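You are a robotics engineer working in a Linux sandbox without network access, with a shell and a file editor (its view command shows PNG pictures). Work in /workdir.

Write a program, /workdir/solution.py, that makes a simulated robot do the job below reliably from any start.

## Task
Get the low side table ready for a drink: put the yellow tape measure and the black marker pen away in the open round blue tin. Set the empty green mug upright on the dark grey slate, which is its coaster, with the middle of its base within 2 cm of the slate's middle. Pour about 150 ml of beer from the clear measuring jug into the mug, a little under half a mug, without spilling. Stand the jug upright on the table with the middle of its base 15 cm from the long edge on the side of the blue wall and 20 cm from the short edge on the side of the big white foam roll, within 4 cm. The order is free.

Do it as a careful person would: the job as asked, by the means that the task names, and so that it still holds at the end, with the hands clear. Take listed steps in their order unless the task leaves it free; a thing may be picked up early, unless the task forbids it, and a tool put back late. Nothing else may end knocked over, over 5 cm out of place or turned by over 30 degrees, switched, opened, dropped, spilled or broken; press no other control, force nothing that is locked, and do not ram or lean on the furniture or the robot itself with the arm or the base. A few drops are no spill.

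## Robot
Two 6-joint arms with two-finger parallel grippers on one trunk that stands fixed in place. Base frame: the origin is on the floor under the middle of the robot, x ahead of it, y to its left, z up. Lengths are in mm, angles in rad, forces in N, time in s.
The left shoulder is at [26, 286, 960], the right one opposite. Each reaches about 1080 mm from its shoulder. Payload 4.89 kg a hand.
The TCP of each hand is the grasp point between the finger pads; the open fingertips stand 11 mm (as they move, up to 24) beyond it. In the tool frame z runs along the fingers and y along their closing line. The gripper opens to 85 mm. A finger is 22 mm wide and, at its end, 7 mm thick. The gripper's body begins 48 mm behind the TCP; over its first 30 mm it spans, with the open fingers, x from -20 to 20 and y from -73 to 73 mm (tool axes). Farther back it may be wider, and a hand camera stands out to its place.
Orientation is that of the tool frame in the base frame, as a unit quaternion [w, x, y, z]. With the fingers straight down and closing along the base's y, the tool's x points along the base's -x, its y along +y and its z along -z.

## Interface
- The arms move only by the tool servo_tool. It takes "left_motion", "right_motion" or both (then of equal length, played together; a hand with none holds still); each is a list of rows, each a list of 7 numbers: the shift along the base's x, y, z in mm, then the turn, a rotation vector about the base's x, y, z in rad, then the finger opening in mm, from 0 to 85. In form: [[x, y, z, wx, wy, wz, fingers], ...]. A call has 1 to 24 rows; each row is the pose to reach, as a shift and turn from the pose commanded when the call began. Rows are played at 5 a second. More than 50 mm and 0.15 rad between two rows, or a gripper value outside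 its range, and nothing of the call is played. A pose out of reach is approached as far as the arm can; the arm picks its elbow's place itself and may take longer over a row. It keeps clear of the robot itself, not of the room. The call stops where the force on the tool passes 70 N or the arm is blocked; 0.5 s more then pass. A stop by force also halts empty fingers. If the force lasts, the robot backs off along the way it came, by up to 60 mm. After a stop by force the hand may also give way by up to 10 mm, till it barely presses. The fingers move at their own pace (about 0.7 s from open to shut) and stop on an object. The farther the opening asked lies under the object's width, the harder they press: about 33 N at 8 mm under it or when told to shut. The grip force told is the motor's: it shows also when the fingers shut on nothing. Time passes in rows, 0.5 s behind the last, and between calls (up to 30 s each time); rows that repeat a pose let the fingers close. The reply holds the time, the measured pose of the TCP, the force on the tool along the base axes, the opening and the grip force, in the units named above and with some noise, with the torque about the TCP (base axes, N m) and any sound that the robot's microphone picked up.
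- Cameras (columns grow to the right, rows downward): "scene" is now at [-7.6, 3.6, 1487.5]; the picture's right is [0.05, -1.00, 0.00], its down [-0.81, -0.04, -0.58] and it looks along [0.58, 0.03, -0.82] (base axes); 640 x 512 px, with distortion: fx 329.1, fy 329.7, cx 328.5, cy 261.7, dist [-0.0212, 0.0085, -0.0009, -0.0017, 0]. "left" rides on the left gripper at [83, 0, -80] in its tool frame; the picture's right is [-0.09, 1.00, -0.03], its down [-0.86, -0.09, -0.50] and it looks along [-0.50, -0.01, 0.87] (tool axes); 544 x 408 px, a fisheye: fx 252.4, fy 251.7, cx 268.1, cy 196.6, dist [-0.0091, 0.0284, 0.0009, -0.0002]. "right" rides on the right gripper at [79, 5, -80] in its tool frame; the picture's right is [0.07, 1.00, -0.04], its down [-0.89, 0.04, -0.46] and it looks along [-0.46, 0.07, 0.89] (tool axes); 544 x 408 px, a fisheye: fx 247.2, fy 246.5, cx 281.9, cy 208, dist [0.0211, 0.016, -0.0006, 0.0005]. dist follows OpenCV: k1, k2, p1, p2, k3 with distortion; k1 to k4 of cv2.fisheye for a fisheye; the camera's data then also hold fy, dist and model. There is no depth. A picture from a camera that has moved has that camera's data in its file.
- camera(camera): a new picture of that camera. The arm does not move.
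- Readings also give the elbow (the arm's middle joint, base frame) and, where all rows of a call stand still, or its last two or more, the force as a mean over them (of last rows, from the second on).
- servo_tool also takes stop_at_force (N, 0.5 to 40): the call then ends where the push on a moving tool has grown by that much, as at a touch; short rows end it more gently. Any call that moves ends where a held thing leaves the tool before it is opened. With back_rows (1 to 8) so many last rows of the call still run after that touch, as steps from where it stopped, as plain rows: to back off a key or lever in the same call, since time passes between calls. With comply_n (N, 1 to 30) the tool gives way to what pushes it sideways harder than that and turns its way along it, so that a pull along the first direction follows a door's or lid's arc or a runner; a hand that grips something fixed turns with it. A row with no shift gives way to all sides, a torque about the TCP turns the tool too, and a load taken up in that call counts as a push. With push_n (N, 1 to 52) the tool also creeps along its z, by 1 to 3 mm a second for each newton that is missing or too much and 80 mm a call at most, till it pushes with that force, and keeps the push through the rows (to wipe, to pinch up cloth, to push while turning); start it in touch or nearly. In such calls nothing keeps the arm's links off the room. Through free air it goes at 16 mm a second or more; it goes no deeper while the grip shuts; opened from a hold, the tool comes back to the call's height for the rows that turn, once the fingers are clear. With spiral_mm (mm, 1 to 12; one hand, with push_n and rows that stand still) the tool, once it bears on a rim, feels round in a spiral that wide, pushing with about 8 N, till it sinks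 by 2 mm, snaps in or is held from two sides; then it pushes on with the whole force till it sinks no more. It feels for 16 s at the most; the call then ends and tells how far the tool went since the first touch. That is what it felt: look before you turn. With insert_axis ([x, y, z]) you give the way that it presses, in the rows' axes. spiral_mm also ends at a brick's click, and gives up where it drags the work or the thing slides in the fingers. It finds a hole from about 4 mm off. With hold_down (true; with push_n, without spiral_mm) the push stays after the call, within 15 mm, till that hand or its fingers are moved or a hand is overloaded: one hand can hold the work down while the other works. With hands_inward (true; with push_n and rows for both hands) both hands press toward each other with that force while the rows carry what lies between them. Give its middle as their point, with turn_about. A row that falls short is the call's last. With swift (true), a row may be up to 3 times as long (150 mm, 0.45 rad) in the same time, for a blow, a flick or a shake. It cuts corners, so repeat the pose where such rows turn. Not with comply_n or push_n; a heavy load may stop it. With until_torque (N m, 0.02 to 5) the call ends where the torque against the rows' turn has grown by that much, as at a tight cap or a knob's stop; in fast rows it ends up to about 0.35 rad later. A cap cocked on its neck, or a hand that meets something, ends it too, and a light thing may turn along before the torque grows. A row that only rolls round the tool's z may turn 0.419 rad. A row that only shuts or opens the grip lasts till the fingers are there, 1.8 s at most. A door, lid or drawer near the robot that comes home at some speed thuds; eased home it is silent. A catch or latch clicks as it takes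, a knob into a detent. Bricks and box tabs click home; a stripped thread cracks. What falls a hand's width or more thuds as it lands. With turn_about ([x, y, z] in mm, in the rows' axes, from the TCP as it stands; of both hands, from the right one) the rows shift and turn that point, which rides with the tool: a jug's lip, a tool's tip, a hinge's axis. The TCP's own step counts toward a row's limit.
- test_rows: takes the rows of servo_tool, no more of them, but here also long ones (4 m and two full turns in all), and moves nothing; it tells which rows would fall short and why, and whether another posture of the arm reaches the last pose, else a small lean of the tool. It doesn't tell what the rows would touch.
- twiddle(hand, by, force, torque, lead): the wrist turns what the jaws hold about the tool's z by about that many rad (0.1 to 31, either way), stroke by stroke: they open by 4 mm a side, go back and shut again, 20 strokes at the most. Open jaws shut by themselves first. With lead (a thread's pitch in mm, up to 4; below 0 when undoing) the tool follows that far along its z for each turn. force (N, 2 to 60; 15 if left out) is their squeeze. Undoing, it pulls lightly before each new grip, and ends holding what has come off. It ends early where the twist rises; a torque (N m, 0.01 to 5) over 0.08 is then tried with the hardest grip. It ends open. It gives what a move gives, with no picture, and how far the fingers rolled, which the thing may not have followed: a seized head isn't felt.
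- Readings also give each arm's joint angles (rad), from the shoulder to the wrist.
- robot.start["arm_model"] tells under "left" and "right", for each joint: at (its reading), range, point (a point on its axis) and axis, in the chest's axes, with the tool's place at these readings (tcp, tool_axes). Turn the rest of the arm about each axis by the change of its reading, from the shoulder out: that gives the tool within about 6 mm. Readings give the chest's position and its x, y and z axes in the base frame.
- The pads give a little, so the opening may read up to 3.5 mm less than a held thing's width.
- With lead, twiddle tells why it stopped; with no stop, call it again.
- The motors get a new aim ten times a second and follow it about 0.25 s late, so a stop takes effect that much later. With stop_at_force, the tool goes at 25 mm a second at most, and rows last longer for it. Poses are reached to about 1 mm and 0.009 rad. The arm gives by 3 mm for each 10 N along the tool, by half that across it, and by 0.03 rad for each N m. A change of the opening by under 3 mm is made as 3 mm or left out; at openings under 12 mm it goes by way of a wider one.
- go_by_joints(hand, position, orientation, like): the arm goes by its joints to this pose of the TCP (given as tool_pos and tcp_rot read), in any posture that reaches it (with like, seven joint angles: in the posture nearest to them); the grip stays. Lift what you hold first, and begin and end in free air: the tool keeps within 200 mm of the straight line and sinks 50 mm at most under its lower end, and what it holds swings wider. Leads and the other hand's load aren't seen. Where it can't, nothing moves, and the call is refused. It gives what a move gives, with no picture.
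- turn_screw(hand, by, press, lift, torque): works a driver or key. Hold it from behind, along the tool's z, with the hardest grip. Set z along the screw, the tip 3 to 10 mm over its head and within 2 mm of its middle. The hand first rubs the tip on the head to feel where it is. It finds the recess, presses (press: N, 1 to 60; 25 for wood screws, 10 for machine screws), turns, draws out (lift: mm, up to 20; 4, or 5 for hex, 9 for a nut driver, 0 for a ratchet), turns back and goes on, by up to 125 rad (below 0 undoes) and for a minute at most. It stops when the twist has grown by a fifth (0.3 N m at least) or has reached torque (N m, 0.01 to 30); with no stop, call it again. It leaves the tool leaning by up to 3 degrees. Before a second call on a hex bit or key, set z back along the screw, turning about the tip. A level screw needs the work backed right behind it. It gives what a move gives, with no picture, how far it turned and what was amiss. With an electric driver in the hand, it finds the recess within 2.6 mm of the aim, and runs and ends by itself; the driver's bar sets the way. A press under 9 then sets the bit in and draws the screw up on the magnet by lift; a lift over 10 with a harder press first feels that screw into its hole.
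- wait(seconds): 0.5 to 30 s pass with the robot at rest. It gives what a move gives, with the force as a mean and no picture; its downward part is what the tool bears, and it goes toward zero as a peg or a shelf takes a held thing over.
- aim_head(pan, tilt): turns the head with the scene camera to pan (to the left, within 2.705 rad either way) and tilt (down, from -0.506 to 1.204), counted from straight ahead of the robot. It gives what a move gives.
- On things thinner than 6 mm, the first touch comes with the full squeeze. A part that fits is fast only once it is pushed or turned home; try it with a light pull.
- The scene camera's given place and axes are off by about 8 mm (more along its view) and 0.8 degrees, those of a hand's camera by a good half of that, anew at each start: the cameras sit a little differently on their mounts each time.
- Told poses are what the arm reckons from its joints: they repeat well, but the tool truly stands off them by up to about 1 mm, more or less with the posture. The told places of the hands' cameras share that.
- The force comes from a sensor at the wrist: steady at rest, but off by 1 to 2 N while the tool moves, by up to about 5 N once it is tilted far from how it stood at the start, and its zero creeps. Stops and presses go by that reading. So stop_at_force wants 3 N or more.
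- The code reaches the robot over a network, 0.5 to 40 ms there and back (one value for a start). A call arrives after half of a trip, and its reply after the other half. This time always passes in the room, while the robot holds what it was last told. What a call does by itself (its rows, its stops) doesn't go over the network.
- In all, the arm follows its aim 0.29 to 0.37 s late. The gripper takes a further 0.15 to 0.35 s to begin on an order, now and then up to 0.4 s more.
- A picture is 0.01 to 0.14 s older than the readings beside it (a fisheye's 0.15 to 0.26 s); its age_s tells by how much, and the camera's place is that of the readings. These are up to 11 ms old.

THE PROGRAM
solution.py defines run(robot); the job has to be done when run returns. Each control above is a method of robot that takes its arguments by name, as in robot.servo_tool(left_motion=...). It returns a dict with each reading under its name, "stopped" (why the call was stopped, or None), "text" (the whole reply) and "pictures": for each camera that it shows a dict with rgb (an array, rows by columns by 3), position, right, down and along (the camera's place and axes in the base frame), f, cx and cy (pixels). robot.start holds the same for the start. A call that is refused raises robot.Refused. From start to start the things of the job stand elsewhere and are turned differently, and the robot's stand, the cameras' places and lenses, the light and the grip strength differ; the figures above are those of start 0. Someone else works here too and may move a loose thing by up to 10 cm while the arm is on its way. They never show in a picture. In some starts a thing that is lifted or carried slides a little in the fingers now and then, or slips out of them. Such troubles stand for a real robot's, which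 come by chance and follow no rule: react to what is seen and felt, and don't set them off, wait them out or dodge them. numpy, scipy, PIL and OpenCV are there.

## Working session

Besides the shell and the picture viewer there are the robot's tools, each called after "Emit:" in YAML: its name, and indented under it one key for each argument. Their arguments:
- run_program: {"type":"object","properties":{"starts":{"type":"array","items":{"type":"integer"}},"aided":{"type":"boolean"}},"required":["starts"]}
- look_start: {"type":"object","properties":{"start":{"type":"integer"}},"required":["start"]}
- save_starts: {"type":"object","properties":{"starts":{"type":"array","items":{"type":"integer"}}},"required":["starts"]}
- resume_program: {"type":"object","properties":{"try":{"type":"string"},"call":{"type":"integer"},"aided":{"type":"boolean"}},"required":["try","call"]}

Start 0 reads:
time: 0.0
left_tool_pos: [639.2, 135.8, 835.8]
left_tcp_rot: [0.0, 0.0, 1.0, 0.0]
left_force: [0.0, 0.0, 0.0]
left_wrist_torque: [0.0, 0.0, 0.0]
left_gripper_width: 85.2
left_grasp_force: 0.1
left_joint angles: [0.248, 0.555, 0.0, 1.686, 2.241, 1.571, 0.248]
left_elbow: [274.9, 358.0, 1320.9]
right_tool_pos: [468.8, -391.0, 844.2]
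right_tcp_rot: [0.0, -0.001, 1.0, 0.0]
right_force: [0.0, 0.0, 0.0]
right_wrist_torque: [0.0, 0.0, 0.0]
right_gripper_width: 85.2
right_grasp_force: 0.0
right_joint angles: [-0.264, 0.075, 0.0, 2.358, 2.433, 1.571, -0.265]
right_elbow: [92.8, -421.1, 1383.9]
chest position: [-0.1, -0.0, 959.9]
chest axes: [[1.0, 0.0005, 0.0], [-0.0005, 1.0, 0.0], [0.0, 0.0, 1.0]]
head pan, tilt: [0.047, 0.955]
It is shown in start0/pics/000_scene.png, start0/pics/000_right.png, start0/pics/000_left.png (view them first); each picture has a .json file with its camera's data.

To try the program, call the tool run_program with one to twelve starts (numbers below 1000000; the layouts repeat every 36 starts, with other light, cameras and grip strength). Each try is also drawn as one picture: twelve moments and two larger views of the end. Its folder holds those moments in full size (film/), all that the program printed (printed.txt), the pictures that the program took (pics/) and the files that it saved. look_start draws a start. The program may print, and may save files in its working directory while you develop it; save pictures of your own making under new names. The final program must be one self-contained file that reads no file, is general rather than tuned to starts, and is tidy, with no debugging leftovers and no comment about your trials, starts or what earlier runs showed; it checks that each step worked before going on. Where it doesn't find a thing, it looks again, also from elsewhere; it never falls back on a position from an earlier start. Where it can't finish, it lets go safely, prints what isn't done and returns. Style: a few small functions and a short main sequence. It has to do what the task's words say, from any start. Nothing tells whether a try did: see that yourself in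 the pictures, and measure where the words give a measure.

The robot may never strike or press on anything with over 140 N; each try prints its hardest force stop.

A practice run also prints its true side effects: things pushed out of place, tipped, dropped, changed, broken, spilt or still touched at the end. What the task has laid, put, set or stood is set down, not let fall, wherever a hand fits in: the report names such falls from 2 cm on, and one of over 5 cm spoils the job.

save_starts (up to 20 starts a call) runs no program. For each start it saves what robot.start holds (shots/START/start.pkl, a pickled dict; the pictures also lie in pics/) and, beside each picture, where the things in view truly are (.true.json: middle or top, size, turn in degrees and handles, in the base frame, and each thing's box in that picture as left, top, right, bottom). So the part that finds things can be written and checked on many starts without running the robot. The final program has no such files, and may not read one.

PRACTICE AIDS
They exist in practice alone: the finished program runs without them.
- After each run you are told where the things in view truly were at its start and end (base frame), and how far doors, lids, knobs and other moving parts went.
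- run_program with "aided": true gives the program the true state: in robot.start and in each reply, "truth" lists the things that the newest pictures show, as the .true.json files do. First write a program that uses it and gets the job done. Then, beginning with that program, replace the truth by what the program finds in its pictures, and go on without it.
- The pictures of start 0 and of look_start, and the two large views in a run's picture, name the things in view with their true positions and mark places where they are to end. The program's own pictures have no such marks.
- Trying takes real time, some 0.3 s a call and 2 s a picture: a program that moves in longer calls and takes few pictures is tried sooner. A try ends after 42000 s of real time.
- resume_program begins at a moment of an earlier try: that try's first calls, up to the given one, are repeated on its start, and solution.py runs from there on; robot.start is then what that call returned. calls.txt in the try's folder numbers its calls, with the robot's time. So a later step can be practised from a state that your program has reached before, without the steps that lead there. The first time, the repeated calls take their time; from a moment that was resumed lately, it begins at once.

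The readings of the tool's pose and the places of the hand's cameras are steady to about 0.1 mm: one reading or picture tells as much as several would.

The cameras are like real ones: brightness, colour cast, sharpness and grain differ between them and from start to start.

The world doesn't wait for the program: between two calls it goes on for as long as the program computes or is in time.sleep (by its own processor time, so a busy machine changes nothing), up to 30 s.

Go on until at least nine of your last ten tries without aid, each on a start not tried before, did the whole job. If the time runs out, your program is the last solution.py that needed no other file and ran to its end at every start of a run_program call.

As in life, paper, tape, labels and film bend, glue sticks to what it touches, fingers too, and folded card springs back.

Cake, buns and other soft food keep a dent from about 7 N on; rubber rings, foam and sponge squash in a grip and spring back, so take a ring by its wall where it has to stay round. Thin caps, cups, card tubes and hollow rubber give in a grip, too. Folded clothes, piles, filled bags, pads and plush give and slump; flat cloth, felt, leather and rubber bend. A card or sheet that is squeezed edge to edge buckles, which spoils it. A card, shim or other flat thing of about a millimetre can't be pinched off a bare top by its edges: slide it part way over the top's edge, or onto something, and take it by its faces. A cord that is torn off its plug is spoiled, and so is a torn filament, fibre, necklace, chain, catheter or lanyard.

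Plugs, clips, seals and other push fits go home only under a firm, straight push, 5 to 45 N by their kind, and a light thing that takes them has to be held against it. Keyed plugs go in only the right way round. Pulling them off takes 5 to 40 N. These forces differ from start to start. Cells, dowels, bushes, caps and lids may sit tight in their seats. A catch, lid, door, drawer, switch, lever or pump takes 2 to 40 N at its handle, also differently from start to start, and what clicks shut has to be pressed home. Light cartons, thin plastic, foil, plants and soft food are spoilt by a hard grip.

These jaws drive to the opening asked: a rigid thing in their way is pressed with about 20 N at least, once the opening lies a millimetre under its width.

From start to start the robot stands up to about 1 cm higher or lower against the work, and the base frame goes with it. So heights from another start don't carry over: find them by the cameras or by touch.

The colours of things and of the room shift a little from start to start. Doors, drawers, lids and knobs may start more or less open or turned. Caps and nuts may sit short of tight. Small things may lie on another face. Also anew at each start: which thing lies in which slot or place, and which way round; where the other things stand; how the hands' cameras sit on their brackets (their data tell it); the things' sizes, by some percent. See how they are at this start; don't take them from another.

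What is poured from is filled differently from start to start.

```bash
cd /workdir && ls -laR . | head -50 && cat start0/pics/*.json; nproc; free -g; python3 -c "import cv2, numpy, scipy; print(cv2.__version__, numpy.__version__, scipy.__version__)"; pip list 2>/dev/null
```

```text
.:
total 16
drwxr-xr-x  4 agent agent 4096 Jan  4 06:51 .
drwxr-xr-x 22 root  root  4096 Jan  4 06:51 ..
drwxr-xr-x  2 agent agent 4096 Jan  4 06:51 pics
drwxr-xr-x  3 agent agent 4096 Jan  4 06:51 start0

./pics:
total 8
drwxr-xr-x 2 agent agent 4096 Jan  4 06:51 .
drwxr-xr-x 4 agent agent 4096 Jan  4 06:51 ..

./start0:
total 12
drwxr-xr-x 3 agent agent 4096 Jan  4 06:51 .
drwxr-xr-x 4 agent agent 4096 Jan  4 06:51 ..
drwxr-xr-x 2 agent agent 4096 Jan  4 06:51 pics

./start0/pics:
total 1128
drwxr-xr-x 2 agent agent   4096 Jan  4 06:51 .
drwxr-xr-x 3 agent agent   4096 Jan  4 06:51 ..
-rw-r--r-- 1 agent agent    271 Jan  1  1970 000_left.json
-rw-r--r-- 1 agent agent 310277 Jan  1  1970 000_left.png
-rw-r--r-- 1 agent agent    271 Jan  1  1970 000_right.json
-rw-r--r-- 1 agent agent 331640 Jan  1  1970 000_right.png
-rw-r--r-- 1 agent agent    273 Jan  1  1970 000_scene.json
-rw-r--r-- 1 agent agent 488670 Jan  1  1970 000_scene.png
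{"position": [555.8, 135.3, 916.6], "right": [0.086, 0.9958, 0.0336], "down": [0.8616, -0.0913, 0.4993], "along": [0.5003, -0.014, -0.8657], "f": 252.4, "cx": 268.1, "cy": 196.6, "fy": 251.7, "dist": [-0.0091, 0.0284, 0.0009, -0.0002], "model": "fisheye", "age_s": 0.204}{"position": [389.4, -385.7, 924.0], "right": [-0.0662, 0.9969, 0.0426], "down": [0.8871, 0.0392, 0.4599], "along": [0.4568, 0.0682, -0.8869], "f": 247.2, "cx": 281.9, "cy": 208.0, "fy": 246.5, "dist": [0.0211, 0.016, -0.0006, 0.0005], "model": "fisheye", "age_s": 0.252}{"position": [-7.6, 3.6, 1487.5], "right": [0.0473, -0.9989, 0.0], "down": [-0.8147, -0.0386, -0.5785], "along": [0.5779, 0.0274, -0.8156], "f": 329.1, "cx": 328.5, "cy": 261.7, "fy": 329.7, "dist": [-0.0212, 0.0085, -0.0009, -0.0017, 0], "model": "radial", "age_s": 0.107}2
               total        used        free      shared  buff/cache   available
Mem:               3           0           3           0           0           3
Swap:              0           0           0
4.12.0 2.3.5 1.16.1
```

View /workdir/start0/pics/000_scene.png

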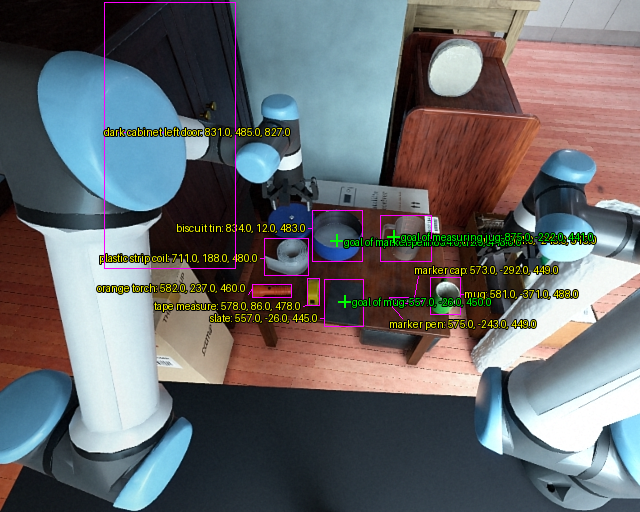

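View /workdir/start0/pics/000_right.png

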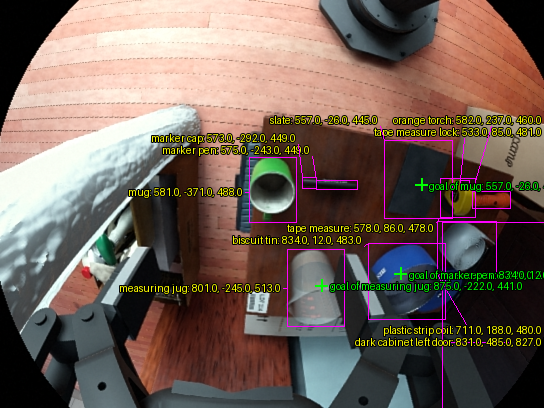

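View /workdir/start0/pics/000_left.png

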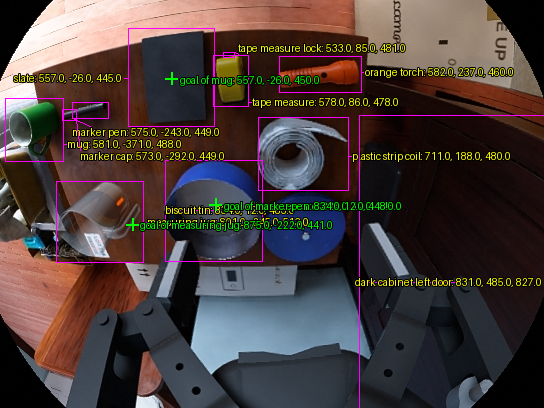

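Emit:
save_starts:
  starts: [0,1,2,3,4,5,6,7,8,9,10,11,12,13,14,15,16,17,18,19]

```text
shots/0: start.pkl, pics/000_scene.true.json, pics/000_right.true.json, pics/000_left.true.json
shots/1: start.pkl, pics/000_scene.true.json, pics/000_right.true.json, pics/000_left.true.json
shots/2: start.pkl, pics/000_scene.true.json, pics/000_right.true.json, pics/000_left.true.json
shots/3: start.pkl, pics/000_scene.true.json, pics/000_right.true.json, pics/000_left.true.json
shots/4: start.pkl, pics/000_scene.true.json, pics/000_right.true.json, pics/000_left.true.json
shots/5: start.pkl, pics/000_scene.true.json, pics/000_right.true.json, pics/000_left.true.json
shots/6: start.pkl, pics/000_scene.true.json, pics/000_right.true.json, pics/000_left.true.json
shots/7: start.pkl, pics/000_scene.true.json, pics/000_right.true.json, pics/000_left.true.json
shots/8: start.pkl, pics/000_scene.true.json, pics/000_right.true.json, pics/000_left.true.json
shots/9: start.pkl, pics/000_scene.true.json, pics/000_right.true.json, pics/000_left.true.json
shots/10: start.pkl, pics/000_scene.true.json, pics/000_right.true.json, pics/000_left.true.json
shots/11: start.pkl, pics/000_scene.true.json, pics/000_right.true.json, pics/000_left.true.json
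shots/12: start.pkl, pics/000_scene.true.json, pics/000_right.true.json, pics/000_left.true.json
shots/13: start.pkl, pics/000_scene.true.json, pics/000_right.true.json, pics/000_left.true.json
shots/14: start.pkl, pics/000_scene.true.json, pics/000_right.true.json, pics/000_left.true.json
shots/15: start.pkl, pics/000_scene.true.json, pics/000_right.true.json, pics/000_left.true.json
shots/16: start.pkl, pics/000_scene.true.json, pics/000_right.true.json, pics/000_left.true.json
shots/17: start.pkl, pics/000_scene.true.json, pics/000_right.true.json, pics/000_left.true.json
shots/18: start.pkl, pics/000_scene.true.json, pics/000_right.true.json, pics/000_left.true.json
shots/19: start.pkl, pics/000_scene.true.json, pics/000_right.true.json, pics/000_left.true.json
```

```bash
cd /workdir && ls -R shots | head -40; cat shots/0/pics/*.true.json
```

```text
shots:
0
1
10
11
12
13
14
15
16
17
18
19
2
3
4
5
6
7
8
9

shots/0:
pics
start.pkl

shots/0/pics:
000_left.json
000_left.png
000_left.true.json
000_right.json
000_right.png
000_right.true.json
000_scene.json
000_scene.png
000_scene.true.json

shots/1:
pics
start.pkl
{"time_s": 0.0, "things": [{"name": "tape measure", "centre": [578.0, 86.0, 478.0], "size": [80.0, 38.0, 74.0], "yaw": 1.0, "tilt": 0, "foot_top_z": [441.0, 515.0], "box": [213, 55, 248, 106]}, {"name": "biscuit tin", "centre": [834.0, 12.0, 483.0], "size": [196.0, 196.0, 85.0], "yaw": -5.0, "tilt": 0, "foot_top_z": [441.0, 526.0], "box": [165, 160, 262, 261]}, {"name": "marker pen", "centre": [575.0, -243.0, 449.0], "size": [15.0, 15.0, 112.0], "yaw": -5.0, "tilt": 89, "foot_top_z": [439.0, 458.0], "box": [72, 102, 108, 118]}, {"name": "mug", "centre": [581.0, -371.0, 488.0], "size": [116.0, 78.0, 95.0], "yaw": -5.0, "tilt": 0, "foot_top_z": [441.0, 536.0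], "handles": [[634.0, -375.0, 496.0]], "box": [5, 98, 63, 161]}, {"name": "slate", "top": [557.0, -26.0, 450.0], "size": [156.0, 108.0], "yaw": 174.0}, {"name": "measuring jug", "centre": [801.0, -245.0, 513.0], "size": [173.0, 120.0, 145.0], "yaw": 83.0, "tilt": 0, "foot_top_z": [441.0, 586.0], "handles": [[811.0, -166.0, 520.0]], "box": [56, 181, 143, 262]}, {"name": "low side table", "top": [759.0, -52.0, 441.0], "size": [520.0, 680.0], "yaw": -5.0}, {"name": "plastic strip coil", "centre": [711.0, 188.0, 480.0], "size": [153.0, 113.0, 78.0], "yaw": -51.0, "tilt": 0, "foot_top_z": [441.0, 519.0], "box": [258, 117, 348, 190]}, {"name": "tape measure lock", "centre": [533.0, 85.0, 481.0], "handles": [[530.0, 85.0, 481.0]], "moves": "slides", "axis": [0.0, 0.0, -1.0], "now": 0.1, "shut_open": [0.0, 8.0], "box": [223, 52, 234, 57]}, {"name": "orange torch", "centre": [582.0, 237.0, 460.0], "size": [138.0, 44.0, 44.0], "yaw": 95.0, "tilt": 4, "foot_top_z": [434.0, 487.0], "box": [279, 56, 361, 92]}, {"name": "dark cabinet left door", "centre": [831.0, 485.0, 827.0], "handles": [[963.0, 441.0, 901.0]], "moves": "turns", "axis": [0.0, 0.0, -1.0], "pivot": [667.0, 487.0, 1.0], "now": 0.0, "shut_open": [0.0, 100.0], "box": [359, 115, 562, 446]}, {"name": "marker cap", "centre": [573.0, -292.0, 449.0], "size": [17.0, 17.0, 28.0], "yaw": -5.0, "tilt": 89, "foot_top_z": [439.0, 460.0], "box": [62, 109, 76, 120]}, {"name": "slate", "centre": [557.0, -26.0, 445.0], "size": [170.0, 120.0, 9.0], "yaw": 174.0, "tilt": 0, "foot_top_z": [441.0, 450.0], "box": [128, 28, 214, 126]}]}{"time_s": 0.0, "things": [{"name": "tape measure", "centre": [578.0, 86.0, 478.0], "size": [80.0, 38.0, 74.0], "yaw": 1.0, "tilt": 0, "foot_top_z": [441.0, 515.0], "box": [440, 178, 475, 217]}, {"name": "biscuit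 tin", "centre": [834.0, 12.0, 483.0], "size": [196.0, 196.0, 85.0], "yaw": -5.0, "tilt": 0, "foot_top_z": [441.0, 526.0], "box": [368, 243, 445, 319]}, {"name": "marker pen", "centre": [575.0, -243.0, 449.0], "size": [15.0, 15.0, 112.0], "yaw": -5.0, "tilt": 89, "foot_top_z": [439.0, 458.0], "box": [316, 180, 357, 189]}, {"name": "mug", "centre": [581.0, -371.0, 488.0], "size": [116.0, 78.0, 95.0], "yaw": -5.0, "tilt": 0, "foot_top_z": [441.0, 536.0], "handles": [[634.0, -375.0, 496.0]], "box": [249, 157, 296, 222]}, {"name": "slate", "top": [557.0, -26.0, 450.0], "size": [156.0, 108.0], "yaw": 174.0}, {"name": "measuring jug", "centre": [801.0, -245.0, 513.0], "size": [173.0, 120.0, 145.0], "yaw": 83.0, "tilt": 0, "foot_top_z": [441.0, 586.0], "handles": [[811.0, -166.0, 520.0]], "box": [287, 249, 344, 326]}, {"name": "low side table", "top": [759.0, -52.0, 441.0], "size": [520.0, 680.0], "yaw": -5.0}, {"name": "plastic strip coil", "centre": [711.0, 188.0, 480.0], "size": [153.0, 113.0, 78.0], "yaw": -51.0, "tilt": 0, "foot_top_z": [441.0, 519.0], "box": [437, 221, 496, 274]}, {"name": "tape measure lock", "centre": [533.0, 85.0, 481.0], "handles": [[530.0, 85.0, 481.0]], "moves": "slides", "axis": [0.0, 0.0, -1.0], "now": 0.1, "shut_open": [0.0, 8.0], "box": [460, 180, 469, 186]}, {"name": "orange torch", "centre": [582.0, 237.0, 460.0], "size": [138.0, 44.0, 44.0], "yaw": 95.0, "tilt": 4, "foot_top_z": [434.0, 487.0], "box": [472, 191, 510, 208]}, {"name": "dark cabinet left door", "centre": [831.0, 485.0, 827.0], "handles": [[963.0, 441.0, 901.0]], "moves": "turns", "axis": [0.0, 0.0, -1.0], "pivot": [667.0, 487.0, 1.0], "now": 0.0, "shut_open": [0.0, 100.0], "box": [442, 222, 577, 429]}, {"name": "marker cap", "centre": [573.0, -292.0, 449.0], "size": [17.0, 17.0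, 28.0], "yaw": -5.0, "tilt": 89, "foot_top_z": [439.0, 460.0], "box": [302, 177, 316, 188]}, {"name": "slate", "centre": [557.0, -26.0, 445.0], "size": [170.0, 120.0, 9.0], "yaw": 174.0, "tilt": 0, "foot_top_z": [441.0, 450.0], "box": [384, 140, 452, 218]}]}{"time_s": 0.0, "things": [{"name": "tape measure", "centre": [578.0, 86.0, 478.0], "size": [80.0, 38.0, 74.0], "yaw": 1.0, "tilt": 0, "foot_top_z": [441.0, 515.0], "box": [307, 278, 319, 305]}, {"name": "biscuit tin", "centre": [834.0, 12.0, 483.0], "size": [196.0, 196.0, 85.0], "yaw": -5.0, "tilt": 0, "foot_top_z": [441.0, 526.0], "box": [312, 210, 362, 261]}, {"name": "marker pen", "centre": [575.0, -243.0, 449.0], "size": [15.0, 15.0, 112.0], "yaw": -5.0, "tilt": 89, "foot_top_z": [439.0, 458.0], "box": [389, 297, 415, 303]}, {"name": "mug", "centre": [581.0, -371.0, 488.0], "size": [116.0, 78.0, 95.0], "yaw": -5.0, "tilt": 0, "foot_top_z": [441.0, 536.0], "handles": [[634.0, -375.0, 496.0]], "box": [430, 277, 460, 314]}, {"name": "slate", "top": [557.0, -26.0, 450.0], "size": [156.0, 108.0], "yaw": 174.0}, {"name": "measuring jug", "centre": [801.0, -245.0, 513.0], "size": [173.0, 120.0, 145.0], "yaw": 83.0, "tilt": 0, "foot_top_z": [441.0, 586.0], "handles": [[811.0, -166.0, 520.0]], "box": [380, 215, 431, 261]}, {"name": "low side table", "top": [759.0, -52.0, 441.0], "size": [520.0, 680.0], "yaw": -5.0}, {"name": "plastic strip coil", "centre": [711.0, 188.0, 480.0], "size": [153.0, 113.0, 78.0], "yaw": -51.0, "tilt": 0, "foot_top_z": [441.0, 519.0], "box": [264, 238, 308, 275]}, {"name": "tape measure lock", "centre": [533.0, 85.0, 481.0], "handles": [[530.0, 85.0, 481.0]], "moves": "slides", "axis": [0.0, 0.0, -1.0], "now": 0.1, "shut_open": [0.0, 8.0]}, {"name": "orange torch", "centre": [582.0, 237.0, 460.0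], "size": [138.0, 44.0, 44.0], "yaw": 95.0, "tilt": 4, "foot_top_z": [434.0, 487.0], "box": [252, 284, 291, 297]}, {"name": "dark cabinet left door", "centre": [831.0, 485.0, 827.0], "handles": [[963.0, 441.0, 901.0]], "moves": "turns", "axis": [0.0, 0.0, -1.0], "pivot": [667.0, 487.0, 1.0], "now": 0.0, "shut_open": [0.0, 100.0], "box": [104, 2, 235, 268]}, {"name": "marker cap", "centre": [573.0, -292.0, 449.0], "size": [17.0, 17.0, 28.0], "yaw": -5.0, "tilt": 89, "foot_top_z": [439.0, 460.0], "box": [414, 297, 422, 303]}, {"name": "slate", "centre": [557.0, -26.0, 445.0], "size": [170.0, 120.0, 9.0], "yaw": 174.0, "tilt": 0, "foot_top_z": [441.0, 450.0], "box": [324, 279, 363, 326]}]}
```

Emit:
save_starts:
  starts: [20,21,22,23,24,25,26,27,28,29,30,31,32,33,34,35,36,37,38,39]

```text
shots/20: start.pkl, pics/000_scene.true.json, pics/000_right.true.json, pics/000_left.true.json
shots/21: start.pkl, pics/000_scene.true.json, pics/000_right.true.json, pics/000_left.true.json
shots/22: start.pkl, pics/000_scene.true.json, pics/000_right.true.json, pics/000_left.true.json
shots/23: start.pkl, pics/000_scene.true.json, pics/000_right.true.json, pics/000_left.true.json
shots/24: start.pkl, pics/000_scene.true.json, pics/000_right.true.json, pics/000_left.true.json
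shots/25: start.pkl, pics/000_scene.true.json, pics/000_right.true.json, pics/000_left.true.json
shots/26: start.pkl, pics/000_scene.true.json, pics/000_right.true.json, pics/000_left.true.json
shots/27: start.pkl, pics/000_scene.true.json, pics/000_right.true.json, pics/000_left.true.json
shots/28: start.pkl, pics/000_scene.true.json, pics/000_right.true.json, pics/000_left.true.json
shots/29: start.pkl, pics/000_scene.true.json, pics/000_right.true.json, pics/000_left.true.json
shots/30: start.pkl, pics/000_scene.true.json, pics/000_right.true.json, pics/000_left.true.json
shots/31: start.pkl, pics/000_scene.true.json, pics/000_right.true.json, pics/000_left.true.json
shots/32: start.pkl, pics/000_scene.true.json, pics/000_right.true.json, pics/000_left.true.json
shots/33: start.pkl, pics/000_scene.true.json, pics/000_right.true.json, pics/000_left.true.json
shots/34: start.pkl, pics/000_scene.true.json, pics/000_right.true.json, pics/000_left.true.json
shots/35: start.pkl, pics/000_scene.true.json, pics/000_right.true.json, pics/000_left.true.json
shots/36: start.pkl, pics/000_scene.true.json, pics/000_right.true.json, pics/000_left.true.json
shots/37: start.pkl, pics/000_scene.true.json, pics/000_right.true.json, pics/000_left.true.json
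shots/38: start.pkl, pics/000_scene.true.json, pics/000_right.true.json, pics/000_left.true.json
shots/39: start.pkl, pics/000_scene.true.json, pics/000_right.true.json, pics/000_left.true.json
```

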